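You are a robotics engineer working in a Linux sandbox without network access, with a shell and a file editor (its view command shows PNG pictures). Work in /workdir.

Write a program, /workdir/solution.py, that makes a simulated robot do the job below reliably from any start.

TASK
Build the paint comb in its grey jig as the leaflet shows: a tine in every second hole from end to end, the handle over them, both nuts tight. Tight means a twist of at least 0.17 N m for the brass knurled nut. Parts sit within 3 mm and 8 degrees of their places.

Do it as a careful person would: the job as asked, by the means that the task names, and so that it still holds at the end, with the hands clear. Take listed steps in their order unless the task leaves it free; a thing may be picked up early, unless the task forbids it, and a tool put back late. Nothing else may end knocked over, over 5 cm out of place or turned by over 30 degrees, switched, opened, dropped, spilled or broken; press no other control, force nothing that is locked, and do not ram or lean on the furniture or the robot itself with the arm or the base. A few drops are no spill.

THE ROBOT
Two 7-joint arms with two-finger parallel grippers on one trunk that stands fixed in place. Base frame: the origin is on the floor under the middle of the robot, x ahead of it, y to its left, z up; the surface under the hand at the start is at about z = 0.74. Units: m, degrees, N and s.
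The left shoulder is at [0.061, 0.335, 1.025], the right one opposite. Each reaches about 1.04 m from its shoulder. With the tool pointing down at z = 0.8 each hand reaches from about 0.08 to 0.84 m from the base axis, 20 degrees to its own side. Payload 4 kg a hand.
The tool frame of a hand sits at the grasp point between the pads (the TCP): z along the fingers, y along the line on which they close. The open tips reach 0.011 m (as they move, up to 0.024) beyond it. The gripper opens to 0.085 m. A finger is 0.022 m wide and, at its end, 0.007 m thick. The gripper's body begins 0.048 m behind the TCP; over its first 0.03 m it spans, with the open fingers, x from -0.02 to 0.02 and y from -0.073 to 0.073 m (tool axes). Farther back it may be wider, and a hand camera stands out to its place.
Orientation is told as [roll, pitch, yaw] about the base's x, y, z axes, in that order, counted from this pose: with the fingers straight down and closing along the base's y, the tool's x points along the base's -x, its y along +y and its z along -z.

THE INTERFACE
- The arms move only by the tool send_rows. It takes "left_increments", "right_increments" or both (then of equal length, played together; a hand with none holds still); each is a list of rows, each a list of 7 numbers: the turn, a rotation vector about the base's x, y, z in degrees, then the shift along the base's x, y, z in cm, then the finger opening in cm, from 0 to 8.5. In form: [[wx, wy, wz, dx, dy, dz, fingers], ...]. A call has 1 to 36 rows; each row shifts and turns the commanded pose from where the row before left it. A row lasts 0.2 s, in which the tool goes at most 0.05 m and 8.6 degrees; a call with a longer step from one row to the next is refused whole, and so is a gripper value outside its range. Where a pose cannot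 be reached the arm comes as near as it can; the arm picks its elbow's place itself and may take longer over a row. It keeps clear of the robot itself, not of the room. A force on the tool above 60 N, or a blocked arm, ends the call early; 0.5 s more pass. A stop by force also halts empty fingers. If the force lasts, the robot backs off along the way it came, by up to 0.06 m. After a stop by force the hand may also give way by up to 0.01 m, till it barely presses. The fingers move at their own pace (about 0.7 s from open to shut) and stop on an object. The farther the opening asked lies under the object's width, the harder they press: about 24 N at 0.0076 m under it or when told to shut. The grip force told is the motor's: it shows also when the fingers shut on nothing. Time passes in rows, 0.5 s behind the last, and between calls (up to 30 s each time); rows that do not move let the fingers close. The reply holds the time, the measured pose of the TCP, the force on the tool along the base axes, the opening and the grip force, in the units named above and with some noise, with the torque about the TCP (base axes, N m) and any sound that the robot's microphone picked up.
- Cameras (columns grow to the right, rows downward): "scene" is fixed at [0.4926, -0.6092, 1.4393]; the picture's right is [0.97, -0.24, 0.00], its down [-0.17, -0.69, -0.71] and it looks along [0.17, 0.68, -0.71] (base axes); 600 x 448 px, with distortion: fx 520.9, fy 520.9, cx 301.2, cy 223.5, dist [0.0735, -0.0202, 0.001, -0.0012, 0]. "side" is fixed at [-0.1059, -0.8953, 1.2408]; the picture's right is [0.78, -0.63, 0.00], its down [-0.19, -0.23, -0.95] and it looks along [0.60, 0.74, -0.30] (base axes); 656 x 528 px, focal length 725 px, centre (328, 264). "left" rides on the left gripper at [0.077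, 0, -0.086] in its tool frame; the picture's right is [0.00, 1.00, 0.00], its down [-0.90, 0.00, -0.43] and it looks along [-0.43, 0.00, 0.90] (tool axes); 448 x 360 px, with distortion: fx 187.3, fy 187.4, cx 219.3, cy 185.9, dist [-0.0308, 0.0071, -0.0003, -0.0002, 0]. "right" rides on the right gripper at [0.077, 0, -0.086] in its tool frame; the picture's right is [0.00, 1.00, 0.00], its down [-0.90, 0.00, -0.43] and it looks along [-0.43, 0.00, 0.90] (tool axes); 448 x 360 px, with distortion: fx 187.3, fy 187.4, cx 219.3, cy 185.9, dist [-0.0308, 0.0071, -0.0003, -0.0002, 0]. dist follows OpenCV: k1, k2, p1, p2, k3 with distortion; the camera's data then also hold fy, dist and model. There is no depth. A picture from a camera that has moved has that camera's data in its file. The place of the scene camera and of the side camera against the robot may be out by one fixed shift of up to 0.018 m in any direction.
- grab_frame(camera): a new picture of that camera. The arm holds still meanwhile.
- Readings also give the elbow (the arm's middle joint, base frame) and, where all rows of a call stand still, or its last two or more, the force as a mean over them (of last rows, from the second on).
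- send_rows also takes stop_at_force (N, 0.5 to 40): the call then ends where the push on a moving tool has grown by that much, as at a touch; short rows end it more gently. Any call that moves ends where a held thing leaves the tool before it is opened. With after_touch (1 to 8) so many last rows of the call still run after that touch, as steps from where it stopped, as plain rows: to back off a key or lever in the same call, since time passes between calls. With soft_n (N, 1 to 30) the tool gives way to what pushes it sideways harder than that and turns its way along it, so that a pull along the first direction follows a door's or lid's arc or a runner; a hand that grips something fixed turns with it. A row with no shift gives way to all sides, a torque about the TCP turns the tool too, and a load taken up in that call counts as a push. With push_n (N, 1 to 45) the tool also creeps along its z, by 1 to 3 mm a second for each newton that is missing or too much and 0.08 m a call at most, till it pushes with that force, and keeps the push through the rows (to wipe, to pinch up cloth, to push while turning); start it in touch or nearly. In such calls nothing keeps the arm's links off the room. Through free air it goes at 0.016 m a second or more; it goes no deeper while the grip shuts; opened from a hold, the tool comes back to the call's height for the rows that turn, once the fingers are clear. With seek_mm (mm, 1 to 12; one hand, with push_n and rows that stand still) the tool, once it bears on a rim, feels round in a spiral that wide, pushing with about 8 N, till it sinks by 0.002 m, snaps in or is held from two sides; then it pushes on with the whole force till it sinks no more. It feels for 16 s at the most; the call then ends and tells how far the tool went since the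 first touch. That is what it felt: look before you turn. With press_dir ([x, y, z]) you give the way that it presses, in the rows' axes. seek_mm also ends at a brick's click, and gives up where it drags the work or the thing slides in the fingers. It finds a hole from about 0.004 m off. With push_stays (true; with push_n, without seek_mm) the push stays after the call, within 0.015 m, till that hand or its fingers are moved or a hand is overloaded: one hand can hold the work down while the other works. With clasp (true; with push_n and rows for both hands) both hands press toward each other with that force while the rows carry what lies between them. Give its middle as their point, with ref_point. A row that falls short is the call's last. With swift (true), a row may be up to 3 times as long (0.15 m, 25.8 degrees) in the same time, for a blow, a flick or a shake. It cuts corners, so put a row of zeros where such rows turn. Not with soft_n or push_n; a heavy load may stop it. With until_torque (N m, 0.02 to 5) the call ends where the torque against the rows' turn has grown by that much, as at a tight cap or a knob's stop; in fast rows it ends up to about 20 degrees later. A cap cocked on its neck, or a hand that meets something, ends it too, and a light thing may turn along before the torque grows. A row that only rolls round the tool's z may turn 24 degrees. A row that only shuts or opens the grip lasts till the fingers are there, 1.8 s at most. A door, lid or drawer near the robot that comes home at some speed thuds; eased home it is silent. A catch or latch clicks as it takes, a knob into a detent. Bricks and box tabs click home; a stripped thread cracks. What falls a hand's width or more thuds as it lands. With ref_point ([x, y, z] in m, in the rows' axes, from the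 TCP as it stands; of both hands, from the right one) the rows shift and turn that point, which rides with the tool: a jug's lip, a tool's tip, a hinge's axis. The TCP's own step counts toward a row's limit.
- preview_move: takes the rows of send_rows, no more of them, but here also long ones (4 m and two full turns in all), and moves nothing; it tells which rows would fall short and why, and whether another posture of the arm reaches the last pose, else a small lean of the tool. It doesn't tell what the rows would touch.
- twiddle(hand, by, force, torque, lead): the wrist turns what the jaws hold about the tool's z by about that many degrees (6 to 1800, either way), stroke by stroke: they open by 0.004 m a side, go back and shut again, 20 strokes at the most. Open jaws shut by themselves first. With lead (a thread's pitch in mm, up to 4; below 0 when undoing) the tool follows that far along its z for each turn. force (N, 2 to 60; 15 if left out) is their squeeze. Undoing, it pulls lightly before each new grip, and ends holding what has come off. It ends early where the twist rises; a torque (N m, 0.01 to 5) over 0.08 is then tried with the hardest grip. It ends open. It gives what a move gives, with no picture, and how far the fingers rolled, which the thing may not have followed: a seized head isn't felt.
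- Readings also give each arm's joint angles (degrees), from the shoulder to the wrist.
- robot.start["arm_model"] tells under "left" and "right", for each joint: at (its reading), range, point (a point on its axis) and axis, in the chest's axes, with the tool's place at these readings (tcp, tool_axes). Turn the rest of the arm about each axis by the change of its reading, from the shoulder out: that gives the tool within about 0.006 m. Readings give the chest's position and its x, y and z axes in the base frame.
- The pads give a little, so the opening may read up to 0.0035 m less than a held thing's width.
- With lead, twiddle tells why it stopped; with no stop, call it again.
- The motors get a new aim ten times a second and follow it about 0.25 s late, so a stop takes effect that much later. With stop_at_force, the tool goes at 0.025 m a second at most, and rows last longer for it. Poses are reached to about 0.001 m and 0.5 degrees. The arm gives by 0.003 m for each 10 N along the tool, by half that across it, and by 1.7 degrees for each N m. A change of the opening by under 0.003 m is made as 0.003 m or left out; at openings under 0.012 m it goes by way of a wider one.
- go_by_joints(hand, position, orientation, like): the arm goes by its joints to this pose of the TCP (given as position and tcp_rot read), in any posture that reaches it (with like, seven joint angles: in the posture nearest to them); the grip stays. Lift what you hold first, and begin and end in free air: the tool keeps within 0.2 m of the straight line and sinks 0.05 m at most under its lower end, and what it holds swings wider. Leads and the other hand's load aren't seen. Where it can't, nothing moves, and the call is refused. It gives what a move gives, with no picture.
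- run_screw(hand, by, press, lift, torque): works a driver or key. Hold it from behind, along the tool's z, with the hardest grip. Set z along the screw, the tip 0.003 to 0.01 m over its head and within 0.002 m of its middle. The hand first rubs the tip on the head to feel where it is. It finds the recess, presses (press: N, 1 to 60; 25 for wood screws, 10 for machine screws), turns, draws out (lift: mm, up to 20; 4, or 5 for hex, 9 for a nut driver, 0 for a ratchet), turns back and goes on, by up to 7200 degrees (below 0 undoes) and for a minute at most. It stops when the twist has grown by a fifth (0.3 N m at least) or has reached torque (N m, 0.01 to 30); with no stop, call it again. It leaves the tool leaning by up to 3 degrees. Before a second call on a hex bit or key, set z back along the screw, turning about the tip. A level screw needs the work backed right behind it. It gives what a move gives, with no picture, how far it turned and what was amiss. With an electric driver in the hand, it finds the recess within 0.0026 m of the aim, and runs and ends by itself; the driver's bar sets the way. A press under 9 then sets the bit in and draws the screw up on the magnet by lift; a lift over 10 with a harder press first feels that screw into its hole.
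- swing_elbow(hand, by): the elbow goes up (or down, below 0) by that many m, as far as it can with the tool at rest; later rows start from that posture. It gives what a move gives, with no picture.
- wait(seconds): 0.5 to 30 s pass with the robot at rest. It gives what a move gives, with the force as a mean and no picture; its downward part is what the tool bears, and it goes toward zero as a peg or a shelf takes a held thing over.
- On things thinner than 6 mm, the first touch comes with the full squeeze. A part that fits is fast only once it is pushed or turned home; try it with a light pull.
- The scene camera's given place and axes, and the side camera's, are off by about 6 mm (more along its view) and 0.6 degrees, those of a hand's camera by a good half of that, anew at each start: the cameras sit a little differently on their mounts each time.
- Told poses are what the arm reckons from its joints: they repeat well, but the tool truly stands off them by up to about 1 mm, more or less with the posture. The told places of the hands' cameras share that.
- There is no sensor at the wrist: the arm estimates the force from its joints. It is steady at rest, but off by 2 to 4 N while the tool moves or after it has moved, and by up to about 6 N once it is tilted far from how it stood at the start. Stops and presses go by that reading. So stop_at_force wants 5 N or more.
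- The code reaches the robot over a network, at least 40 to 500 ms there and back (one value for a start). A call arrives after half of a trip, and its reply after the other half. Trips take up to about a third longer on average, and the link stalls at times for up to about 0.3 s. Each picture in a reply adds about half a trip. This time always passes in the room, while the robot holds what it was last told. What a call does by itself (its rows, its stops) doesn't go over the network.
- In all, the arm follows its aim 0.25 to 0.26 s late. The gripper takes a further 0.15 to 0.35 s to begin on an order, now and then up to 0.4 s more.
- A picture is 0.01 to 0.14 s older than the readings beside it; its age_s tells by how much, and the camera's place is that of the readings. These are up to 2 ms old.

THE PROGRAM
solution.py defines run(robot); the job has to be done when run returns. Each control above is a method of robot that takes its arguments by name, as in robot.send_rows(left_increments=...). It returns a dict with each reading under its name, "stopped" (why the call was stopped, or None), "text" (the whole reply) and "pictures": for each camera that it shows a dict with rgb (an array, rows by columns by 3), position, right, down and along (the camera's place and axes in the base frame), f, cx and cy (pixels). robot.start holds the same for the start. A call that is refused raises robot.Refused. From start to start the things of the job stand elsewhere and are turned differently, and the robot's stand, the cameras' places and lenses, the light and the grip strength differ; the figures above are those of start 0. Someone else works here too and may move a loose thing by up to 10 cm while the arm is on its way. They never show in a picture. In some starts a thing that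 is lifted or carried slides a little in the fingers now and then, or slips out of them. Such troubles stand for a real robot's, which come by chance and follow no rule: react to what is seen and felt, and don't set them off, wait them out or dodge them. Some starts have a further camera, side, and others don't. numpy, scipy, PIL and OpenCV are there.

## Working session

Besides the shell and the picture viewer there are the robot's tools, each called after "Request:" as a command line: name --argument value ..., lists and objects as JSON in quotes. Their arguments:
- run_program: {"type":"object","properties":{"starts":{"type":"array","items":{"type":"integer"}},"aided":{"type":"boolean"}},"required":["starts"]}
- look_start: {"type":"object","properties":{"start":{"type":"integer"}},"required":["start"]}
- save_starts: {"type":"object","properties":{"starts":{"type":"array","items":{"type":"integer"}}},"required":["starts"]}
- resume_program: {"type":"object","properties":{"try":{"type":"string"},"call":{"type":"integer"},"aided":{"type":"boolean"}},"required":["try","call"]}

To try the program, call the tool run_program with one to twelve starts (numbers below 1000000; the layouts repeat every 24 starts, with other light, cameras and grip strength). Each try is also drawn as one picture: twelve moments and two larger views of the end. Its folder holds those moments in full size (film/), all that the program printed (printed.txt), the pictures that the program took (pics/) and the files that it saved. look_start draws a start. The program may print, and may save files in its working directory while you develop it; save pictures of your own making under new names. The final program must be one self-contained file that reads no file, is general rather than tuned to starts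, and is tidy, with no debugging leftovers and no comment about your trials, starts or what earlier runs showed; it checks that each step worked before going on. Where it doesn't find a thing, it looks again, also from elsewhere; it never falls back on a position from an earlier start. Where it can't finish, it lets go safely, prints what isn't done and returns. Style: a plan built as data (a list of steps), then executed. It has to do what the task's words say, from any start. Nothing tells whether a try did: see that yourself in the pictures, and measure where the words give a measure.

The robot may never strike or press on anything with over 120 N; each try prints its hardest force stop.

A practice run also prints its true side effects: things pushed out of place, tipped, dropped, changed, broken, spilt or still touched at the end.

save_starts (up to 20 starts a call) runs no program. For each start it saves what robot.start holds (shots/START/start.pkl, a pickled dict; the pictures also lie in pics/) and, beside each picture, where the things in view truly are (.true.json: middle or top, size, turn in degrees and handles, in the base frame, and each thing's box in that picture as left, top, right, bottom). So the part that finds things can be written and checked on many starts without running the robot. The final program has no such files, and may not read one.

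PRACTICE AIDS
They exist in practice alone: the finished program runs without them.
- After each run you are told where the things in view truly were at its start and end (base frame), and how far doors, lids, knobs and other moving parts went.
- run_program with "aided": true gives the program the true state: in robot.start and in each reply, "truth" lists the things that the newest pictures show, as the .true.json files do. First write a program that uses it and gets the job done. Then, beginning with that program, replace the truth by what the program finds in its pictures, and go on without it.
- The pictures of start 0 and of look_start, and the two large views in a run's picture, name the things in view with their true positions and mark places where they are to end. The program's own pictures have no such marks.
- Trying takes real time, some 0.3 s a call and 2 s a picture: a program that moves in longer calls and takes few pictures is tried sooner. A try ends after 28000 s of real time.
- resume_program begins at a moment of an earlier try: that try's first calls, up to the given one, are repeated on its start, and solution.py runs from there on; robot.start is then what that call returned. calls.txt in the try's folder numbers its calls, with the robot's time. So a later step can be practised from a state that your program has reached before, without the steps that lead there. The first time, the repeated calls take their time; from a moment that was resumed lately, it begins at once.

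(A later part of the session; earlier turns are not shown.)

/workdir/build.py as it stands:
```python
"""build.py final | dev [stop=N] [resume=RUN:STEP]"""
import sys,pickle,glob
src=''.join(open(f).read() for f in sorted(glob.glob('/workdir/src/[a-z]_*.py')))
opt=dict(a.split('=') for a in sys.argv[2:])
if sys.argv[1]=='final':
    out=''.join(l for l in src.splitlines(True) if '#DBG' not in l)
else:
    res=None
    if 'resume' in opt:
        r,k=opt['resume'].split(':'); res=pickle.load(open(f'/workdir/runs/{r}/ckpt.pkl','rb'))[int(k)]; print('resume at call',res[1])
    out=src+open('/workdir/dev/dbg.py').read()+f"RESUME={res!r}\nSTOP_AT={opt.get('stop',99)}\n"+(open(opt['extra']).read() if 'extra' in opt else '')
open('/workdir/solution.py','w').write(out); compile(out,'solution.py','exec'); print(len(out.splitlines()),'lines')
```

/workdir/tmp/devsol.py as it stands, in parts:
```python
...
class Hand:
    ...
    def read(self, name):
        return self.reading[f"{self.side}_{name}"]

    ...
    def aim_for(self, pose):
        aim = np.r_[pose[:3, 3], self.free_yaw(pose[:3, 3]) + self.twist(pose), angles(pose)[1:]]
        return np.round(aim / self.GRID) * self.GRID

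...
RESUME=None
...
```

Request:
run_program --starts '[2160,2175]'

```text
start 2160: the program ran to its end; ended at 846 s after 367 calls; force stops 0; side effects: none; picture: runs/075_start2160/film.png
truly, at the start (base frame, m): grey comb jig middle [0.628, 0.05, 0.77], turned -90.0 degrees; drilled comb bar middle [0.578, 0.228, 0.772], turned -173.0 degrees; green-headed tine middle [0.527, -0.183, 0.78], turned -94.0 degrees; green-headed tine middle [0.577, -0.187, 0.78], turned -94.0 degrees; green-headed tine middle [0.627, -0.191, 0.78], turned -94.0 degrees; green-headed tine middle [0.676, -0.195, 0.78], turned -94.0 degrees; green-headed tine middle [0.726, -0.199, 0.78], turned -94.0 degrees; teal comb handle middle [0.678, 0.375, 0.768], turned -156.0 degrees; brass knurled nut middle [0.57, -0.277, 0.754], turned -94.0 degrees; brass knurled nut middle [0.681, -0.244, 0.754], turned 54.0 degrees; comb tine board middle [0.623, -0.236, 0.769], turned -94.0 degrees; comb bar board middle [0.594, 0.316, 0.744], turned -88.0 degrees
truly, at the end (base frame, m): grey comb jig middle [0.628, 0.05, 0.77], turned -90.0 degrees; drilled comb bar middle [0.628, 0.051, 0.815], turned 90.0 degrees; green-headed tine middle [0.628, 0.016, 0.789], turned -78.0 degrees; green-headed tine middle [0.628, 0.085, 0.789], turned -75.0 degrees; green-headed tine middle [0.628, 0.121, 0.789], turned 124.0 degrees; green-headed tine middle [0.627, 0.05, 0.789], turned -76.0 degrees; green-headed tine middle [0.627, -0.019, 0.789], turned -12.0 degrees; teal comb handle middle [0.628, 0.05, 0.83], turned 90.0 degrees; brass knurled nut middle [0.627, -0.043, 0.832], turned -78.0 degrees; brass knurled nut middle [0.629, 0.145, 0.832], turned 34.0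 degrees; comb bar board middle [0.594, 0.316, 0.744], turned -88.0 degrees; comb tine board middle [0.623, -0.236, 0.769], turned -94.0 degrees
The comb is built.

start 2175: the program ran to its end; ended at 673 s after 370 calls; force stops 0; side effects: none; picture: runs/075_start2175/film.png
truly, at the start (base frame, m): grey comb jig middle [0.678, 0.15, 0.77], turned -90.0 degrees; drilled comb bar middle [0.675, 0.554, 0.772], turned -25.0 degrees; green-headed tine middle [0.569, -0.092, 0.78], turned -87.0 degrees; green-headed tine middle [0.619, -0.089, 0.78], turned -87.0 degrees; green-headed tine middle [0.669, -0.087, 0.78], turned -87.0 degrees; green-headed tine middle [0.718, -0.085, 0.78], turned -87.0 degrees; green-headed tine middle [0.768, -0.082, 0.78], turned -87.0 degrees; teal comb handle middle [0.63, 0.394, 0.771], turned 9.0 degrees; brass knurled nut middle [0.623, -0.179, 0.754], turned -87.0 degrees; brass knurled nut middle [0.723, -0.175, 0.754], turned -87.0 degrees; comb tine board middle [0.671, -0.132, 0.769], turned -87.0 degrees; comb bar board middle [0.63, 0.457, 0.744], turned -104.0 degrees
truly, at the end (base frame, m): grey comb jig middle [0.678, 0.15, 0.77], turned -90.0 degrees; drilled comb bar middle [0.678, 0.15, 0.815], turned -90.0 degrees; green-headed tine middle [0.678, 0.079, 0.789], turned -76.0 degrees; green-headed tine middle [0.678, 0.15, 0.789], turned -78.0 degrees; green-headed tine middle [0.679, 0.22, 0.789], turned -140.0 degrees; green-headed tine middle [0.678, 0.184, 0.789], turned -75.0 degrees; green-headed tine middle [0.678, 0.114, 0.789], turned -76.0 degrees; teal comb handle middle [0.678, 0.15, 0.83], turned -91.0 degrees; brass knurled nut middle [0.677, 0.056, 0.832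], turned -84.0 degrees; brass knurled nut middle [0.679, 0.244, 0.832], turned -79.0 degrees; comb bar board middle [0.63, 0.457, 0.744], turned -104.0 degrees
The comb is built.
```

```bash
cd /workdir && tail -8 runs/074_start2160/calls.txt; grep -E "STEP|locate" runs/075_start2160/debug.txt | tail -8 | cut -c1-200; grep STEP runs/075_start2175/debug.txt | tail -6; cat > tmp/x_sync.py <<'E'
_checkpoint=checkpoint
def checkpoint(job,name):
    go=_checkpoint(job,name)
    if RESUME and _S['n']==RESUME[0]:
        for h in job.hands.values():
            h.reading=job.robot.start; h.aim=h.aim_for(h.pose); h.opening=round(h.read('grip_width'),3) if h.read('grip_width')<0.085 else 0.085
    return go
E
python build.py dev resume=075_start2160:14 extra=tmp/x_sync.py
```

```text
360 833.6 s send_rows
361 835.1 s send_rows
362 835.5 s grab_frame
363 840.1 s send_rows
364 840.5 s grab_frame
365 846.4 s send_rows
366 846.7 s grab_frame
367 851.5 s send_rows
 287.0 #148 locate handle [((676.5 374.2 744.8|-156.4 2.6 -0.0), (1.0)), ((676.5 374.2 744.8|23.6 -2.6 -0.0), (0.9))]
 341.2 #176 STEP 10 set the first nut on its stud
 393.7 #205 STEP 11 tighten the first nut
 569.2 #267 STEP 12 set the second nut on its stud
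 613.0 #290 STEP 13 tighten the second nut
 824.4 #358 STEP 14 look for stray tines
 840.9 #366 locate tine [((436.6 187.7 735.6|-157.5 89.0 180.0), (0.21))]
 840.9 #366 STEP 15 take the hands away
 279.8 #179 STEP 10 set the first nut on its stud
 311.4 #201 STEP 11 tighten the first nut
 469.0 #275 STEP 12 set the second nut on its stud
 503.4 #297 STEP 13 tighten the second nut
 657.2 #361 STEP 14 look for stray tines
 668.9 #369 STEP 15 take the hands away
resume at call 358
2153 lines
```

Request:
resume_program --try "074_start2160" --call 366

```text
start 2160: the program ran to its end; ended at 2176 s after 539 calls; force stops 0; side effects: none; picture: runs/076_start2160/film.png
truly, at the start (base frame, m): grey comb jig middle [0.628, 0.05, 0.77], turned -90.0 degrees; drilled comb bar middle [0.578, 0.228, 0.772], turned -173.0 degrees; green-headed tine middle [0.527, -0.183, 0.78], turned -94.0 degrees; green-headed tine middle [0.577, -0.187, 0.78], turned -94.0 degrees; green-headed tine middle [0.627, -0.191, 0.78], turned -94.0 degrees; green-headed tine middle [0.676, -0.195, 0.78], turned -94.0 degrees; green-headed tine middle [0.726, -0.199, 0.78], turned -94.0 degrees; teal comb handle middle [0.678, 0.375, 0.768], turned -156.0 degrees; brass knurled nut middle [0.57, -0.277, 0.754], turned -94.0 degrees; brass knurled nut middle [0.681, -0.244, 0.754], turned 54.0 degrees; comb tine board middle [0.623, -0.236, 0.769], turned -94.0 degrees; comb bar board middle [0.594, 0.316, 0.744], turned -88.0 degrees
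truly, at the end (base frame, m): grey comb jig middle [0.628, 0.05, 0.77], turned -90.0 degrees; drilled comb bar middle [0.628, 0.05, 0.815], turned 90.0 degrees; green-headed tine middle [0.627, 0.014, 0.789], turned -105.0 degrees; green-headed tine middle [0.629, 0.084, 0.789], turned 130.0 degrees; green-headed tine middle [0.629, 0.119, 0.789], turned 72.0 degrees; green-headed tine middle [0.628, 0.05, 0.789], turned -75.0 degrees; green-headed tine middle [0.628, -0.02, 0.789], turned 79.0 degrees; teal comb handle middle [0.627, 0.05, 0.83], turned 90.0 degrees; brass knurled nut middle [0.628, 0.144, 0.832], turned 115.0 degrees; brass knurled nut middle [0.627, -0.044, 0.832], turned 179.0 degrees; comb bar board middle [0.594, 0.316, 0.744], turned -88.0 degrees; comb tine board middle [0.623, -0.236, 0.769], turned -94.0 degrees
A tine lies outside the comb, which is opened again.
take the second nut off: the nut was laid aside
take the first nut off: the nut was laid aside
take the handle off: the handle was laid aside
put the stray tine back: a tine is no longer seen in its hole
put the stray tine back: the tine was laid down for a better grip
The comb is built.
```

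```bash
cd /workdir; grep -E "STEP|locate tine|SETBACK|sits|count|twist" runs/076_start2160/debug.txt | cut -c1-210 | head -60; python build.py dev resume=075_start2175:11 extra=tmp/x_sync.py
```

```text
   0.0 #358 STEP 14 look for stray tines
 862.9 #366 locate tine [((560.0 -7.6 747.9|171.0 78.0 180.0), (0.99)), ((436.4 187.6 735.3|-157.5 88.0 180.0), (0.14))]
 862.9 #366 STEP 15 undo the second nut
1050.3 #432 sits nut (0.6 0.3 0.2|-0.0 0.0 0.0) 0.99
1050.3 #432 STEP 16 take the second nut off
1094.7 #453 SETBACK take the second nut off the nut was laid aside 
1112.0 #461 STEP 17 undo the first nut
1307.2 #533 sits nut (0.5 0.8 -0.3|-0.0 0.0 0.0) 0.98
1307.2 #533 STEP 18 take the first nut off
1349.6 #554 SETBACK take the first nut off the nut was laid aside 
1366.9 #562 STEP 19 take the handle off
1412.8 #582 SETBACK take the handle off the handle was laid aside 
1429.9 #590 STEP 20 put the stray tine back
1442.0 #594 count [(1.0, 1.0), (1.0, 1.0), (1.0, 1.0), (1.0, 1.0), (1.0, 0.0)]
1442.0 #594 SETBACK put the stray tine back a tine is no longer seen in its hole 
1458.7 #602 locate tine [((558.5 -7.8 747.9|170.5 78.0 180.0), (1.0)), ((429.7 189.9 743.8|18.0 90.0 0.0), (0.25))]
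1486.4 #614 SETBACK put the stray tine back the tine was laid down for a better grip 
1509.0 #624 locate tine [((401.2 -150.5 746.3|-88.5 84.5 0.0), (1.05))]
1555.2 #658 sits tine (0.5 -0.0 0.0|-0.0 0.0 0.0) 1.0
1563.0 #662 count [(1.0, 1.0), (1.0, 1.0), (1.0, 1.0), (1.0, 1.0), (1.0, 1.0)]
1563.0 #662 STEP 21 set the handle over the tines
1580.7 #673 count [(1.0, 1.0), (1.0, 1.0), (1.0, 1.0), (1.0, 1.0), (1.0, 1.0)]
1612.4 #689 sits handle (0.3 -0.3 -0.2|-0.1 -0.1 -0.0) 0.88
1612.4 #689 STEP 22 set the first nut on its stud
1654.8 #712 sits nut (-0.2 0.1 -0.2|0.0 0.0 0.0) 0.97
1654.8 #712 STEP 23 tighten the first nut
1880.1 #783    l 0 (627.6 143.3 854.1|157.6 -0.0 -0.1) e[-0.4 0.3 1.1 -18.4 -0.0 -0.1] F [1.84, -2.23, 1.78] Tz 0.05 w 0.0376 0.0 j7 27.2   [fingers rolled: 17.0, strokes: 2, stopped: the twist at the wrist ros
1897.9 #794 sits nut (-0.0 0.7 0.1|-0.0 0.0 0.0) 0.88
1897.9 #794 STEP 24 set the second nut on its stud
1941.9 #816 sits nut (1.9 0.9 -0.1|-0.0 0.0 0.0) 0.96
1941.9 #816 STEP 25 tighten the second nut
2137.2 #877    l 0 (626.0 -43.2 853.0|159.0 0.3 0.2) e[0.0 0.8 0.0 -2.0 0.3 0.2] F [1.84, -0.11, -0.13] Tz 0.21 w 0.0368 0.2 j7 2.7   [fingers rolled: 2.0, strokes: 2, stopped: the twist at the wrist rose to th
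2155.7 #888 sits nut (0.9 1.1 0.2|0.0 0.0 0.0) 0.86
2155.7 #888 STEP 26 look for stray tines
2170.4 #896 locate tine [((430.3 188.0 746.3|16.0 84.5 0.0), (0.28))]
2170.4 #896 STEP 27 take the hands away
resume at call 201
2153 lines
```

View /workdir/runs/076_start2160/film.png

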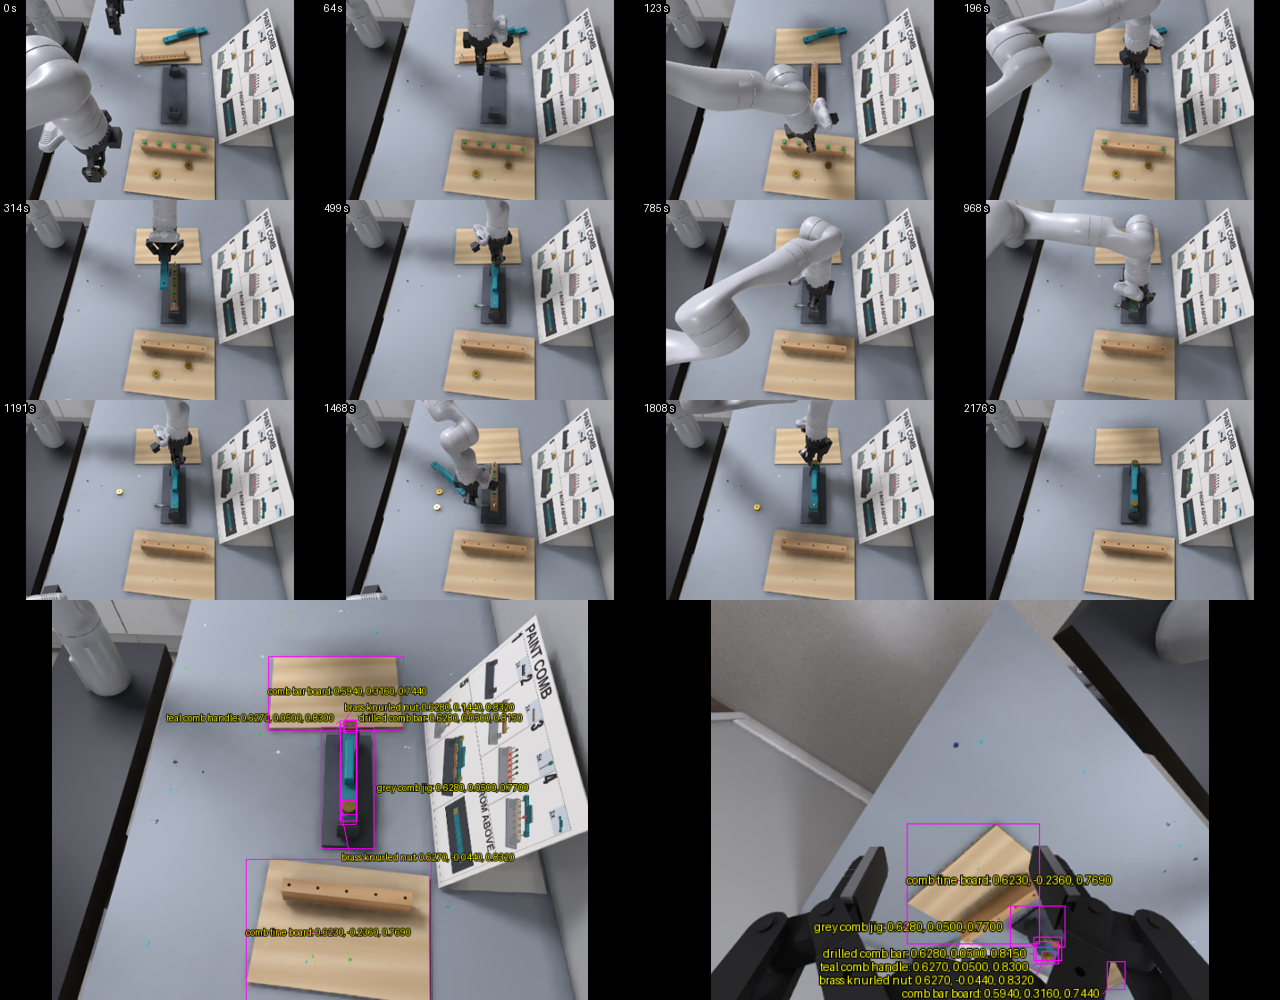

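Request:
resume_program --try "074_start2175" --call 197

```text
start 2175: the program ran to its end; ended at 891 s after 307 calls; force stops 0; side effects: none; picture: runs/077_start2175/film.png
truly, at the start (base frame, m): grey comb jig middle [0.678, 0.15, 0.77], turned -90.0 degrees; drilled comb bar middle [0.675, 0.554, 0.772], turned -25.0 degrees; green-headed tine middle [0.569, -0.092, 0.78], turned -87.0 degrees; green-headed tine middle [0.619, -0.089, 0.78], turned -87.0 degrees; green-headed tine middle [0.669, -0.087, 0.78], turned -87.0 degrees; green-headed tine middle [0.718, -0.085, 0.78], turned -87.0 degrees; green-headed tine middle [0.768, -0.082, 0.78], turned -87.0 degrees; teal comb handle middle [0.63, 0.394, 0.771], turned 9.0 degrees; brass knurled nut middle [0.623, -0.179, 0.754], turned -87.0 degrees; brass knurled nut middle [0.723, -0.175, 0.754], turned -87.0 degrees; comb tine board middle [0.671, -0.132, 0.769], turned -87.0 degrees; comb bar board middle [0.63, 0.457, 0.744], turned -104.0 degrees
truly, at the end (base frame, m): grey comb jig middle [0.678, 0.15, 0.77], turned -90.0 degrees; drilled comb bar middle [0.678, 0.15, 0.815], turned -90.0 degrees; green-headed tine middle [0.677, 0.079, 0.789], turned -165.0 degrees; green-headed tine middle [0.678, 0.15, 0.789], turned -76.0 degrees; green-headed tine middle [0.678, 0.219, 0.789], turned -165.0 degrees; green-headed tine middle [0.678, 0.184, 0.789], turned -65.0 degrees; green-headed tine middle [0.678, 0.114, 0.789], turned -76.0 degrees; teal comb handle middle [0.678, 0.149, 0.83], turned -91.0 degrees; brass knurled nut middle [0.677, 0.056, 0.832], turned -83.0 degrees; brass knurled nut middle [0.679, 0.244, 0.832], turned 111.0 degrees; comb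 bar board middle [0.63, 0.457, 0.744], turned -104.0 degrees
tighten the first nut: the fingers did not shut on the nut
tighten the first nut: the nut was laid down for a better grip
tighten the first nut: the nut is not seen in its seat
tighten the first nut: the nut was laid down for a better grip
tighten the first nut: the nut was laid down for a better grip
The comb is built.
```

```bash
cd /workdir; grep -E "STEP|SETBACK|sits|twist|stock|rest " runs/077_start2175/debug.txt | sed -E 's/ e\[.*\[fingers/ [fingers/' | cut -c1-190 | head -40; grep -n "def tidy\|^[a-z]" tmp/tidy*.py 2>/dev/null | head -5; python build.py final && cp solution.py tmp/final_v6.py && awk 'length>120' solution.py | wc -l; grep -nE "DBG|trace|checkpoint|brief\(|open\(" solution.py | grep -v swing_open; python -m pyflakes solution.py 2>&1 | head; sed -n '/^def nut_seat/,$p' solution.py
```

```text
   0.0 #201 STEP 11 tighten the first nut
 316.9 #210 SETBACK tighten the first nut the fingers did not shut on the nut 
 328.4 #218 stock nut [(688.6 227.3 839.6|-49.1 85.8 10.1), (622.1 -179.7 749.0|0.0 0.0 0.0)] 
 350.6 #235 rest (401.9 147.8 746.1|135.0 -30.0 0.0) (411.5 138.3 765.3|135.0 45.6 0.0)
 358.5 #240 SETBACK tighten the first nut the nut was laid down for a better grip 
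 368.7 #249 stock nut [(405.4 145.9 740.0|0.0 0.0 0.0), (622.1 -179.7 749.0|0.0 0.0 0.0)] 
 399.9 #269 sits nut (-1.1 0.1 -5.0|0.0 0.0 0.0) 0.91
 408.7 #273 sits nut (-1.0 -0.1 -5.3|0.0 0.0 0.0) 0.9
 408.7 #273 SETBACK tighten the first nut the nut is not seen in its seat 
 419.9 #281 stock nut [(678.1 245.2 827.6|0.0 0.0 0.0), (622.1 -179.7 749.0|0.0 0.0 0.0)] 
 440.8 #294 rest (403.9 154.0 755.0|-135.0 85.0 180.0) (416.1 166.3 758.2|45.0 -70.1 0.0)
 448.5 #299 SETBACK tighten the first nut the nut was laid down for a better grip 
 463.3 #308 stock nut [(406.3 153.4 753.1|-176.2 89.5 -142.7), (622.1 -179.7 749.0|0.0 0.0 0.0)] 
 479.9 #317 rest (401.9 148.2 746.7|135.0 -30.0 0.0) (413.5 136.7 764.1|135.0 45.1 -0.0)
 487.4 #322 SETBACK tighten the first nut the nut was laid down for a better grip 
 498.2 #331 stock nut [(400.9 149.4 740.0|0.0 0.0 0.0), (622.1 -179.7 749.0|0.0 0.0 0.0)] 
 531.5 #353 sits nut (-0.4 0.1 0.6|0.0 0.0 0.0) 0.94
 668.4 #403    l 0 (679.5 244.3 853.1|-176.7 -0.1 0.1) [fingers rolled: 2.0, strokes: 2, stopped: the twist at the wrist rose to the torque asked for]
 683.5 #414 sits nut (-0.7 -0.5 0.9|-0.0 0.0 0.0) 0.9
 683.5 #414 STEP 12 set the second nut on its stud
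 716.2 #435 sits nut (-0.9 0.7 0.4|0.0 0.0 0.0) 0.92
 716.2 #435 STEP 13 tighten the second nut
 860.7 #488    l 0 (677.3 56.4 853.4|169.2 -0.2 0.1) [fingers rolled: 1.0, strokes: 2, stopped: the twist at the wrist rose to the torque asked for]
 875.5 #499 sits nut (-1.0 0.3 0.9|0.0 0.0 0.0) 0.85
 875.5 #499 STEP 14 look for stray tines
 887.0 #507 STEP 15 take the hands away
2054 lines
0
python3.13: No module named pyflakes
def nut_seat(place, height=0.0):
    return shift(place, 0, BAR_HEIGHT + PLATE_HEIGHT + height)


CLOSING = [
    ("set the handle over the tines", Job.fit_part, HANDLE, HANDLE_SEAT),
    ("set the first nut on its stud", Job.fit_part, NUT, nut_seat(STUD_PLACES[0], THREAD_LENGTH)),
    ("tighten the first nut", Job.tighten, nut_seat(STUD_PLACES[0])),
    ("set the second nut on its stud", Job.fit_part, NUT, nut_seat(STUD_PLACES[1], THREAD_LENGTH)),
    ("tighten the second nut", Job.tighten, nut_seat(STUD_PLACES[1])),
    ("look for stray tines", Job.look_for_strays),
]
PLAN = [
    ("look over the tines and nuts", Job.look_over, "right", (TINE, NUT)),
    ("look over the bar and handle", Job.look_over, "left", (BAR, HANDLE)),
    ("find the jig", Job.find_work),
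    ("lay the bar in the jig", Job.fit_part, BAR, shift()),
    *[(f"put a tine into hole {hole}", Job.fit_part, TINE, shift(*BAR.holes[hole - 1])) for hole in (1, 3, 5, 7, 9)],
    *CLOSING,
]
REWORK = [                    # for a tine that is found outside the closed comb
    ("undo the second nut", Job.undo, nut_seat(STUD_PLACES[1])),
    ("take the second nut off", Job.take_off, NUT, nut_seat(STUD_PLACES[1])),
    ("undo the first nut", Job.undo, nut_seat(STUD_PLACES[0])),
    ("take the first nut off", Job.take_off, NUT, nut_seat(STUD_PLACES[0])),
    ("take the handle off", Job.take_off, HANDLE, HANDLE_SEAT),
    ("put the stray tine back", Job.refill),
    *CLOSING,
]
ATTEMPTS = 20


def perform(job, name, action, *arguments):
    """Does one step, with further attempts after a setback. Returns whether it is done."""
    for _ in range(ATTEMPTS):
        try:
            job.prepare()
            action(job, *arguments)
            return True
        except (Setback, job.robot.Refused, ValueError, cv2.error) as trouble:   # the last two: a fit that broke down
            print(f"{name}: {trouble}")
            job.recover(trouble)
    return False


def carry_out(job, steps):
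    """Does steps in their order, as far as they work. Returns the names of those that are left."""
    for number, step in enumerate(steps):
        if not perform(job, *step):
            left, job.repairs = job.repairs[::-1] + steps[number:], []
            return [name for name, *_ in left]
    return []


def run(robot):
    job = Job(robot)
    left = carry_out(job, PLAN)
    if not left and job.loose[TINE]:
        print("A tine lies outside the comb, which is opened again.")
        left = carry_out(job, REWORK) or ["put the stray tine back"] * bool(job.loose[TINE])
    print("Not done: " + "; ".join(left) if left else "The comb is built.")
    perform(job, "take the hands away", Job.withdraw)
```

```bash
cd /workdir && cp -r src tmp/src_v8 && ls runs | grep -cE 'start24(0[0-9]|1[0-9]|2[0-3])$'; cmp solution.py tmp/final_v6.py && echo final
```

```text
0
final
```

Request:
run_program --starts '[2400,2401,2402,2403,2404,2405,2406,2407,2408,2409,2410,2411]'

```text
start 2400: the program ran to its end; ended at 791 s after 404 calls; force stops 0; side effects: none; picture: runs/078_start2400/film.png
truly, at the start (base frame, m): grey comb jig middle [0.628, 0.05, 0.77], turned -90.0 degrees; drilled comb bar middle [0.578, 0.228, 0.772], turned -173.0 degrees; green-headed tine middle [0.527, -0.183, 0.78], turned -94.0 degrees; green-headed tine middle [0.577, -0.187, 0.78], turned -94.0 degrees; green-headed tine middle [0.627, -0.191, 0.78], turned -94.0 degrees; green-headed tine middle [0.676, -0.195, 0.78], turned -94.0 degrees; green-headed tine middle [0.726, -0.199, 0.78], turned -94.0 degrees; teal comb handle middle [0.678, 0.375, 0.768], turned -156.0 degrees; brass knurled nut middle [0.57, -0.277, 0.754], turned -94.0 degrees; brass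 knurled nut middle [0.681, -0.244, 0.754], turned 54.0 degrees; comb bar board middle [0.594, 0.316, 0.744], turned -88.0 degrees; comb tine board middle [0.623, -0.236, 0.769], turned -94.0 degrees; comb leaflet middle [0.893, 0.05, 0.873], turned -90.0 degrees
truly, at the end (base frame, m): grey comb jig middle [0.628, 0.05, 0.77], turned -90.0 degrees; drilled comb bar middle [0.628, 0.05, 0.815], turned 90.0 degrees; green-headed tine middle [0.628, 0.015, 0.789], turned -55.0 degrees; green-headed tine middle [0.629, 0.085, 0.789], turned -62.0 degrees; green-headed tine middle [0.628, 0.12, 0.789], turned -14.0 degrees; green-headed tine middle [0.628, 0.05, 0.789], turned -77.0 degrees; green-headed tine middle [0.628, -0.02, 0.789], turned -15.0 degrees; teal comb handle middle [0.628, 0.049, 0.83], turned 89.0 degrees; brass knurled nut middle [0.627, -0.044, 0.832], turned -108.0 degrees; brass knurled nut middle [0.629, 0.144, 0.832], turned 28.0 degrees; comb bar board middle [0.594, 0.316, 0.744], turned -88.0 degrees; comb tine board middle [0.623, -0.236, 0.769], turned -94.0 degrees
set the second nut on its stud: the fingers did not shut on the nut
The comb is built.

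start 2401: the program ran to its end; ended at 906 s after 376 calls; force stops 0; side effects: none; picture: runs/078_start2401/film.png
truly, at the start (base frame, m): grey comb jig middle [0.678, 0.15, 0.77], turned -90.0 degrees; drilled comb bar middle [0.662, 0.422, 0.772], turned -13.0 degrees; green-headed tine middle [0.572, -0.101, 0.78], turned -89.0 degrees; green-headed tine middle [0.622, -0.1, 0.78], turned -89.0 degrees; green-headed tine middle [0.672, -0.099, 0.78], turned -89.0 degrees; green-headed tine middle [0.722, -0.098, 0.78], turned -89.0 degrees; green-headed tine middle [0.772, -0.096, 0.78], turned -89.0 degrees; teal comb handle middle [0.615, 0.569, 0.771], turned -176.0 degrees; brass knurled nut middle [0.616, -0.17, 0.754], turned -24.0 degrees; brass knurled nut middle [0.709, -0.06, 0.754], turned 59.0 degrees; comb tine board middle [0.673, -0.144, 0.769], turned -89.0 degrees
truly, at the end (base frame, m): grey comb jig middle [0.678, 0.15, 0.77], turned -90.0 degrees; drilled comb bar middle [0.678, 0.149, 0.815], turned -90.0 degrees; green-headed tine middle [0.678, 0.079, 0.789], turned -132.0 degrees; green-headed tine middle [0.678, 0.15, 0.789], turned -73.0 degrees; green-headed tine middle [0.679, 0.22, 0.789], turned -134.0 degrees; green-headed tine middle [0.678, 0.185, 0.789], turned -48.0 degrees; green-headed tine middle [0.678, 0.114, 0.789], turned -76.0 degrees; teal comb handle middle [0.678, 0.15, 0.83], turned 89.0 degrees; brass knurled nut middle [0.677, 0.055, 0.832], turned 11.0 degrees; brass knurled nut middle [0.679, 0.243, 0.832], turned 114.0 degrees; comb bar board middle [0.623, 0.475, 0.744], turned -78.0 degrees
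The comb is built.

start 2402: the program ran to its end; ended at 1135 s after 514 calls; force stops 0; side effects: none; picture: runs/078_start2402/film.png
truly, at the start (base frame, m): grey comb jig middle [0.678, 0.15, 0.77], turned -90.0 degrees; drilled comb bar middle [0.68, 0.403, 0.772], turned -10.0 degrees; green-headed tine middle [0.58, -0.132, 0.78], turned -90.0 degrees; green-headed tine middle [0.63, -0.133, 0.78], turned -90.0 degrees; green-headed tine middle [0.68, -0.133, 0.78], turned -90.0 degrees; green-headed tine middle [0.73, -0.133, 0.78], turned -90.0 degrees; green-headed tine middle [0.78, -0.134, 0.78], turned -90.0 degrees; teal comb handle middle [0.69, 0.54, 0.768], turned 164.0 degrees; brass knurled nut middle [0.629, -0.223, 0.754], turned -90.0 degrees; brass knurled nut middle [0.735, -0.212, 0.754], turned -80.0 degrees; comb tine board middle [0.68, -0.178, 0.769], turned -90.0 degrees
truly, at the end (base frame, m): grey comb jig middle [0.678, 0.15, 0.77], turned -90.0 degrees; drilled comb bar middle [0.678, 0.151, 0.815], turned -90.0 degrees; green-headed tine middle [0.678, 0.116, 0.789], turned -64.0 degrees; green-headed tine middle [0.678, 0.186, 0.789], turned -75.0 degrees; green-headed tine middle [0.679, 0.221, 0.789], turned -136.0 degrees; green-headed tine middle [0.679, 0.151, 0.789], turned -76.0 degrees; green-headed tine middle [0.677, 0.081, 0.789], turned -18.0 degrees; teal comb handle middle [0.679, 0.152, 0.83], turned 90.0 degrees; brass knurled nut middle [0.677, 0.057, 0.832], turned 82.0 degrees; brass knurled nut middle [0.679, 0.245, 0.832], turned -55.0 degrees; comb bar board middle [0.652, 0.437, 0.744], turned -82.0 degrees
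set the second nut on its stud: the nut slipped out of the fingers
set the second nut on its stud: the nut slipped out of the fingers
set the second nut on its stud: the nut is not seen in its seat
set the second nut on its stud: the nut was laid down for a better grip
set the second nut on its stud: the fingers did not shut on the nut
set the second nut on its stud: the nut was laid down for a better grip
The comb is built.

start 2403: the program ran to its end; ended at 981 s after 482 calls; force stops 0; side effects: none; picture: runs/078_start2403/film.png
truly, at the start (base frame, m): grey comb jig middle [0.624, 0.044, 0.77], turned -173.0 degrees; drilled comb bar middle [0.611, 0.322, 0.772], turned 168.0 degrees; green-headed tine middle [0.528, -0.155, 0.78], turned -90.0 degrees; green-headed tine middle [0.578, -0.155, 0.78], turned -90.0 degrees; green-headed tine middle [0.628, -0.155, 0.78], turned -90.0 degrees; green-headed tine middle [0.678, -0.155, 0.78], turned -90.0 degrees; green-headed tine middle [0.728, -0.155, 0.78], turned -90.0 degrees; teal comb handle middle [0.569, 0.486, 0.768], turned 46.0 degrees; brass knurled nut middle [0.578, -0.117, 0.754], turned -90.0 degrees; brass knurled nut middle [0.683, -0.212, 0.754], turned 118.0 degrees; comb tine board middle [0.628, -0.2, 0.769], turned -90.0 degrees; comb bar board middle [0.595, 0.406, 0.744], turned -87.0 degrees; comb leaflet middle [0.893, 0.1, 0.873], turned -90.0 degrees
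truly, at the end (base frame, m): grey comb jig middle [0.624, 0.044, 0.77], turned -173.0 degrees; drilled comb bar middle [0.623, 0.044, 0.815], turned -174.0 degrees; green-headed tine middle [0.693, 0.051, 0.789], turned -34.0 degrees; green-headed tine middle [0.553, 0.037, 0.789], turned -69.0 degrees; green-headed tine middle [0.588, 0.04, 0.789], turned -61.0 degrees; green-headed tine middle [0.623, 0.044, 0.789], turned -69.0 degrees; green-headed tine middle [0.658, 0.048, 0.789], turned -66.0 degrees; teal comb handle middle [0.624, 0.044, 0.83], turned 6.0 degrees; brass knurled nut middle [0.53, 0.034, 0.832], turned -98.0 degrees; brass knurled nut middle [0.717, 0.054, 0.832], turned 68.0 degrees; comb bar board middle [0.595, 0.406, 0.744], turned -87.0 degrees
set the first nut on its stud: the nut was laid down for a better grip
The comb is built.

start 2404: the program ran to its end; ended at 911 s after 472 calls; force stops 0; side effects: none; picture: runs/078_start2404/film.png
truly, at the start (base frame, m): grey comb jig middle [0.728, 0.1, 0.77], turned -90.0 degrees; drilled comb bar middle [0.736, 0.282, 0.754], turned 180.0 degrees; green-headed tine middle [0.622, -0.172, 0.78], turned -94.0 degrees; green-headed tine middle [0.672, -0.176, 0.78], turned -94.0 degrees; green-headed tine middle [0.722, -0.18, 0.78], turned -94.0 degrees; green-headed tine middle [0.772, -0.184, 0.78], turned -94.0 degrees; green-headed tine middle [0.822, -0.187, 0.78], turned -94.0 degrees; teal comb handle middle [0.683, 0.517, 0.771], turned -39.0 degrees; brass knurled nut middle [0.665, -0.266, 0.754], turned -94.0 degrees; brass knurled nut middle [0.765, -0.273, 0.754], turned -94.0 degrees; comb tine board middle [0.719, -0.225, 0.769],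 turned -94.0 degrees
truly, at the end (base frame, m): grey comb jig middle [0.728, 0.1, 0.77], turned -90.0 degrees; drilled comb bar middle [0.728, 0.099, 0.815], turned 90.0 degrees; green-headed tine middle [0.728, 0.064, 0.789], turned -46.0 degrees; green-headed tine middle [0.728, 0.134, 0.789], turned -84.0 degrees; green-headed tine middle [0.728, 0.169, 0.789], turned -135.0 degrees; green-headed tine middle [0.729, 0.099, 0.789], turned -9.0 degrees; green-headed tine middle [0.728, 0.03, 0.789], turned -16.0 degrees; teal comb handle middle [0.728, 0.1, 0.83], turned -90.0 degrees; brass knurled nut middle [0.729, 0.193, 0.832], turned -72.0 degrees; brass knurled nut middle [0.727, 0.005, 0.832], turned -86.0 degrees; comb bar board middle [0.707, 0.443, 0.744], turned -95.0 degrees
lay the bar in the jig: the bar was laid down for a better grip
The comb is built.

start 2405: the program ran to its end; ended at 800 s after 431 calls; force stops 0; side effects: none; picture: runs/078_start2405/film.png
truly, at the start (base frame, m): grey comb jig middle [0.668, 0.065, 0.77], turned 166.0 degrees; drilled comb bar middle [0.632, 0.348, 0.772], turned 172.0 degrees; green-headed tine middle [0.578, -0.105, 0.78], turned -90.0 degrees; green-headed tine middle [0.628, -0.105, 0.78], turned -90.0 degrees; green-headed tine middle [0.678, -0.105, 0.78], turned -90.0 degrees; green-headed tine middle [0.728, -0.105, 0.78], turned -90.0 degrees; green-headed tine middle [0.778, -0.105, 0.78], turned -90.0 degrees; teal comb handle middle [0.664, 0.543, 0.771], turned 177.0 degrees; brass knurled nut middle [0.628, -0.195, 0.754], turned -90.0 degrees; brass knurled nut middle [0.742, -0.064, 0.754], turned -54.0 degrees; comb tine board middle [0.678, -0.15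, 0.769], turned -90.0 degrees; comb bar board middle [0.662, 0.449, 0.744], turned -100.0 degrees
truly, at the end (base frame, m): grey comb jig middle [0.668, 0.065, 0.77], turned 166.0 degrees; drilled comb bar middle [0.667, 0.065, 0.815], turned 166.0 degrees; green-headed tine middle [0.599, 0.082, 0.789], turned -89.0 degrees; green-headed tine middle [0.633, 0.074, 0.789], turned -95.0 degrees; green-headed tine middle [0.668, 0.065, 0.789], turned -87.0 degrees; green-headed tine middle [0.701, 0.057, 0.789], turned -87.0 degrees; green-headed tine middle [0.735, 0.048, 0.789], turned -90.0 degrees; teal comb handle middle [0.667, 0.066, 0.83], turned 166.0 degrees; brass knurled nut middle [0.759, 0.043, 0.832], turned -114.0 degrees; brass knurled nut middle [0.576, 0.088, 0.832], turned -29.0 degrees; comb bar board middle [0.662, 0.449, 0.744], turned -100.0 degrees
The comb is built.

start 2406: the program ran to its end; ended at 742 s after 392 calls; force stops 0; side effects: none; picture: runs/078_start2406/film.png
truly, at the start (base frame, m): grey comb jig middle [0.629, 0.077, 0.77], turned -148.0 degrees; drilled comb bar middle [0.612, 0.292, 0.772], turned 147.0 degrees; green-headed tine middle [0.528, -0.155, 0.78], turned -90.0 degrees; green-headed tine middle [0.578, -0.155, 0.78], turned -90.0 degrees; green-headed tine middle [0.628, -0.155, 0.78], turned -90.0 degrees; green-headed tine middle [0.678, -0.155, 0.78], turned -90.0 degrees; green-headed tine middle [0.728, -0.155, 0.78], turned -90.0 degrees; teal comb handle middle [0.695, 0.397, 0.768], turned -3.0 degrees; brass knurled nut middle [0.579, -0.108, 0.754], turned -164.0 degrees; brass knurled nut middle [0.678, -0.245, 0.754], turned -90.0 degrees; comb tine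 board middle [0.628, -0.2, 0.769], turned -90.0 degrees; comb bar board middle [0.605, 0.402, 0.744], turned -93.0 degrees; comb leaflet middle [0.9, 0.093, 0.873], turned -91.0 degrees
truly, at the end (base frame, m): grey comb jig middle [0.629, 0.077, 0.77], turned -148.0 degrees; drilled comb bar middle [0.628, 0.077, 0.815], turned -149.0 degrees; green-headed tine middle [0.688, 0.113, 0.789], turned -14.0 degrees; green-headed tine middle [0.568, 0.041, 0.789], turned -74.0 degrees; green-headed tine middle [0.598, 0.058, 0.789], turned -78.0 degrees; green-headed tine middle [0.628, 0.077, 0.789], turned -73.0 degrees; green-headed tine middle [0.658, 0.095, 0.789], turned -72.0 degrees; teal comb handle middle [0.629, 0.077, 0.83], turned 31.0 degrees; brass knurled nut middle [0.548, 0.028, 0.832], turned 114.0 degrees; brass knurled nut middle [0.709, 0.126, 0.832], turned -84.0 degrees; comb bar board middle [0.605, 0.402, 0.744], turned -93.0 degrees
set the first nut on its stud: the fingers did not shut on the nut
The comb is built.

start 2407: the program ran to its end; ended at 816 s after 434 calls; force stops 0; side effects: none; picture: runs/078_start2407/film.png
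truly, at the start (base frame, m): grey comb jig middle [0.728, 0.1, 0.77], turned -90.0 degrees; drilled comb bar middle [0.73, 0.299, 0.772], turned -6.0 degrees; green-headed tine middle [0.621, -0.147, 0.78], turned -100.0 degrees; green-headed tine middle [0.671, -0.155, 0.78], turned -100.0 degrees; green-headed tine middle [0.72, -0.164, 0.78], turned -100.0 degrees; green-headed tine middle [0.769, -0.172, 0.78], turned -100.0 degrees; green-headed tine middle [0.819, -0.181, 0.78], turned -100.0 degrees; teal comb handle middle [0.677, 0.494, 0.768], turned -29.0 degrees; brass knurled nut middle [0.673, -0.209, 0.754], turned 128.0 degrees; brass knurled nut middle [0.768, -0.231, 0.754], turned -94.0 degrees; comb tine board middle [0.712, -0.208, 0.769], turned -100.0 degrees; comb bar board middle [0.727, 0.394, 0.744], turned -89.0 degrees
truly, at the end (base frame, m): grey comb jig middle [0.728, 0.1, 0.77], turned -90.0 degrees; drilled comb bar middle [0.728, 0.1, 0.815], turned -90.0 degrees; green-headed tine middle [0.728, 0.101, 0.789], turned -136.0 degrees; green-headed tine middle [0.728, 0.17, 0.789], turned -172.0 degrees; green-headed tine middle [0.728, 0.135, 0.789], turned -106.0 degrees; green-headed tine middle [0.728, 0.065, 0.789], turned -82.0 degrees; green-headed tine middle [0.728, 0.03, 0.789], turned -45.0 degrees; teal comb handle middle [0.728, 0.1, 0.83], turned -90.0 degrees; brass knurled nut middle [0.729, 0.194, 0.832], turned 116.0 degrees; brass knurled nut middle [0.727, 0.006, 0.832], turned -108.0 degrees; comb bar board middle [0.727, 0.394, 0.744], turned -89.0 degrees
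The comb is built.

start 2408: the program ran to its end; ended at 837 s after 453 calls; force stops 0; side effects: none; picture: runs/078_start2408/film.png
truly, at the start (base frame, m): grey comb jig middle [0.684, 0.16, 0.77], turned 21.0 degrees; drilled comb bar middle [0.671, 0.466, 0.772], turned -1.0 degrees; green-headed tine middle [0.575, -0.072, 0.78], turned -93.0 degrees; green-headed tine middle [0.625, -0.075, 0.78], turned -93.0 degrees; green-headed tine middle [0.675, -0.078, 0.78], turned -93.0 degrees; green-headed tine middle [0.725, -0.081, 0.78], turned -93.0 degrees; green-headed tine middle [0.775, -0.084, 0.78], turned -93.0 degrees; teal comb handle middle [0.645, 0.554, 0.771], turned -25.0 degrees; brass knurled nut middle [0.618, -0.146, 0.754], turned -28.0 degrees; brass knurled nut middle [0.729, -0.142, 0.754], turned -115.0 degrees; comb tine board middle [0.672, -0.123, 0.769], turned -93.0 degrees
truly, at the end (base frame, m): grey comb jig middle [0.684, 0.16, 0.77], turned 21.0 degrees; drilled comb bar middle [0.683, 0.16, 0.815], turned 21.0 degrees; green-headed tine middle [0.749, 0.185, 0.789], turned -51.0 degrees; green-headed tine middle [0.618, 0.135, 0.789], turned -29.0 degrees; green-headed tine middle [0.651, 0.148, 0.789], turned -114.0 degrees; green-headed tine middle [0.683, 0.16, 0.789], turned -114.0 degrees; green-headed tine middle [0.716, 0.172, 0.789], turned -87.0 degrees; teal comb handle middle [0.682, 0.16, 0.83], turned 21.0 degrees; brass knurled nut middle [0.596, 0.126, 0.832], turned -20.0 degrees; brass knurled nut middle [0.771, 0.194, 0.832], turned -117.0 degrees; comb bar board middle [0.672, 0.516, 0.744], turned -91.0 degrees
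The comb is built.

start 2409: the program ran to its end; ended at 850 s after 382 calls; force stops 0; side effects: none; picture: runs/078_start2409/film.png
truly, at the start (base frame, m): grey comb jig middle [0.678, 0.25, 0.77], turned -90.0 degrees; drilled comb bar middle [0.65, 0.486, 0.772], turned 0.0 degrees; green-headed tine middle [0.578, -0.005, 0.78], turned -90.0 degrees; green-headed tine middle [0.628, -0.005, 0.78], turned -90.0 degrees; green-headed tine middle [0.678, -0.005, 0.78], turned -90.0 degrees; green-headed tine middle [0.728, -0.005, 0.78], turned -90.0 degrees; green-headed tine middle [0.778, -0.005, 0.78], turned -90.0 degrees; teal comb handle middle [0.681, 0.616, 0.771], turned -169.0 degrees; brass knurled nut middle [0.631, -0.077, 0.754], turned -107.0 degrees; brass knurled nut middle [0.728, -0.095, 0.754], turned -90.0 degrees; comb tine board middle [0.678, -0.05, 0.769], turned -90.0 degrees
truly, at the end (base frame, m): grey comb jig middle [0.678, 0.25, 0.77], turned -90.0 degrees; drilled comb bar middle [0.678, 0.251, 0.815], turned -90.0 degrees; green-headed tine middle [0.678, 0.215, 0.789], turned -94.0 degrees; green-headed tine middle [0.678, 0.286, 0.789], turned -42.0 degrees; green-headed tine middle [0.679, 0.321, 0.789], turned -16.0 degrees; green-headed tine middle [0.679, 0.25, 0.789], turned -75.0 degrees; green-headed tine middle [0.678, 0.181, 0.789], turned -163.0 degrees; teal comb handle middle [0.678, 0.251, 0.83], turned 89.0 degrees; brass knurled nut middle [0.677, 0.157, 0.832], turned -132.0 degrees; brass knurled nut middle [0.679, 0.345, 0.832], turned -86.0 degrees; comb bar board middle [0.65, 0.536, 0.744], turned -90.0 degrees
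set the first nut on its stud: the fingers did not shut on the nut
The comb is built.

start 2410: the program ran to its end; ended at 833 s after 440 calls; force stops 0; side effects: none; picture: runs/078_start2410/film.png
truly, at the start (base frame, m): grey comb jig middle [0.677, 0.07, 0.77], turned -177.0 degrees; drilled comb bar middle [0.615, 0.375, 0.772], turned 108.0 degrees; green-headed tine middle [0.565, -0.075, 0.78], turned -90.0 degrees; green-headed tine middle [0.615, -0.075, 0.78], turned -90.0 degrees; green-headed tine middle [0.665, -0.075, 0.78], turned -90.0 degrees; green-headed tine middle [0.715, -0.075, 0.78], turned -90.0 degrees; green-headed tine middle [0.765, -0.075, 0.78], turned -90.0 degrees; teal comb handle middle [0.756, 0.466, 0.768], turned 89.0 degrees; brass knurled nut middle [0.615, -0.165, 0.754], turned -90.0 degrees; brass knurled nut middle [0.715, -0.125, 0.754], turned -70.0 degrees; comb tine board middle [0.665, -0.12, 0.769], turned -90.0 degrees
truly, at the end (base frame, m): grey comb jig middle [0.677, 0.07, 0.77], turned -177.0 degrees; drilled comb bar middle [0.677, 0.07, 0.815], turned -177.0 degrees; green-headed tine middle [0.746, 0.073, 0.789], turned -66.0 degrees; green-headed tine middle [0.607, 0.067, 0.789], turned -29.0 degrees; green-headed tine middle [0.642, 0.068, 0.789], turned -103.0 degrees; green-headed tine middle [0.677, 0.07, 0.789], turned -72.0 degrees; green-headed tine middle [0.712, 0.072, 0.789], turned -132.0 degrees; teal comb handle middle [0.676, 0.07, 0.83], turned 3.0 degrees; brass knurled nut middle [0.771, 0.074, 0.832], turned -116.0 degrees; brass knurled nut middle [0.583, 0.066, 0.832], turned -125.0 degrees; comb bar board middle [0.647, 0.484, 0.744],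 turned -79.0 degrees
The comb is built.

start 2411: the program ran to its end; ended at 733 s after 391 calls; force stops 0; side effects: none; picture: runs/078_start2411/film.png
truly, at the start (base frame, m): grey comb jig middle [0.678, 0.1, 0.77], turned -90.0 degrees; drilled comb bar middle [0.678, 0.377, 0.772], turned 1.0 degrees; green-headed tine middle [0.567, -0.179, 0.78], turned -87.0 degrees; green-headed tine middle [0.617, -0.177, 0.78], turned -87.0 degrees; green-headed tine middle [0.667, -0.174, 0.78], turned -87.0 degrees; green-headed tine middle [0.717, -0.171, 0.78], turned -87.0 degrees; green-headed tine middle [0.767, -0.168, 0.78], turned -87.0 degrees; teal comb handle middle [0.629, 0.48, 0.771], turned 3.0 degrees; brass knurled nut middle [0.616, -0.22, 0.754], turned -162.0 degrees; brass knurled nut middle [0.713, -0.109, 0.754], turned 45.0 degrees; comb bar board middle [0.67, 0.394, 0.744], turned -96.0 degrees; comb tine board middle [0.669, -0.219, 0.769], turned -87.0 degrees
truly, at the end (base frame, m): grey comb jig middle [0.678, 0.1, 0.77], turned -90.0 degrees; drilled comb bar middle [0.679, 0.1, 0.815], turned -90.0 degrees; green-headed tine middle [0.678, 0.029, 0.789], turned -48.0 degrees; green-headed tine middle [0.678, 0.064, 0.789], turned -97.0 degrees; green-headed tine middle [0.678, 0.134, 0.789], turned -70.0 degrees; green-headed tine middle [0.679, 0.169, 0.789], turned -135.0 degrees; green-headed tine middle [0.678, 0.099, 0.789], turned -45.0 degrees; teal comb handle middle [0.678, 0.1, 0.83], turned -90.0 degrees; brass knurled nut middle [0.679, 0.006, 0.832], turned 119.0 degrees; brass knurled nut middle [0.678, 0.194, 0.832], turned 60.0 degrees; comb bar board middle [0.67, 0.394,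 0.744], turned -96.0 degrees
The comb is built.
```

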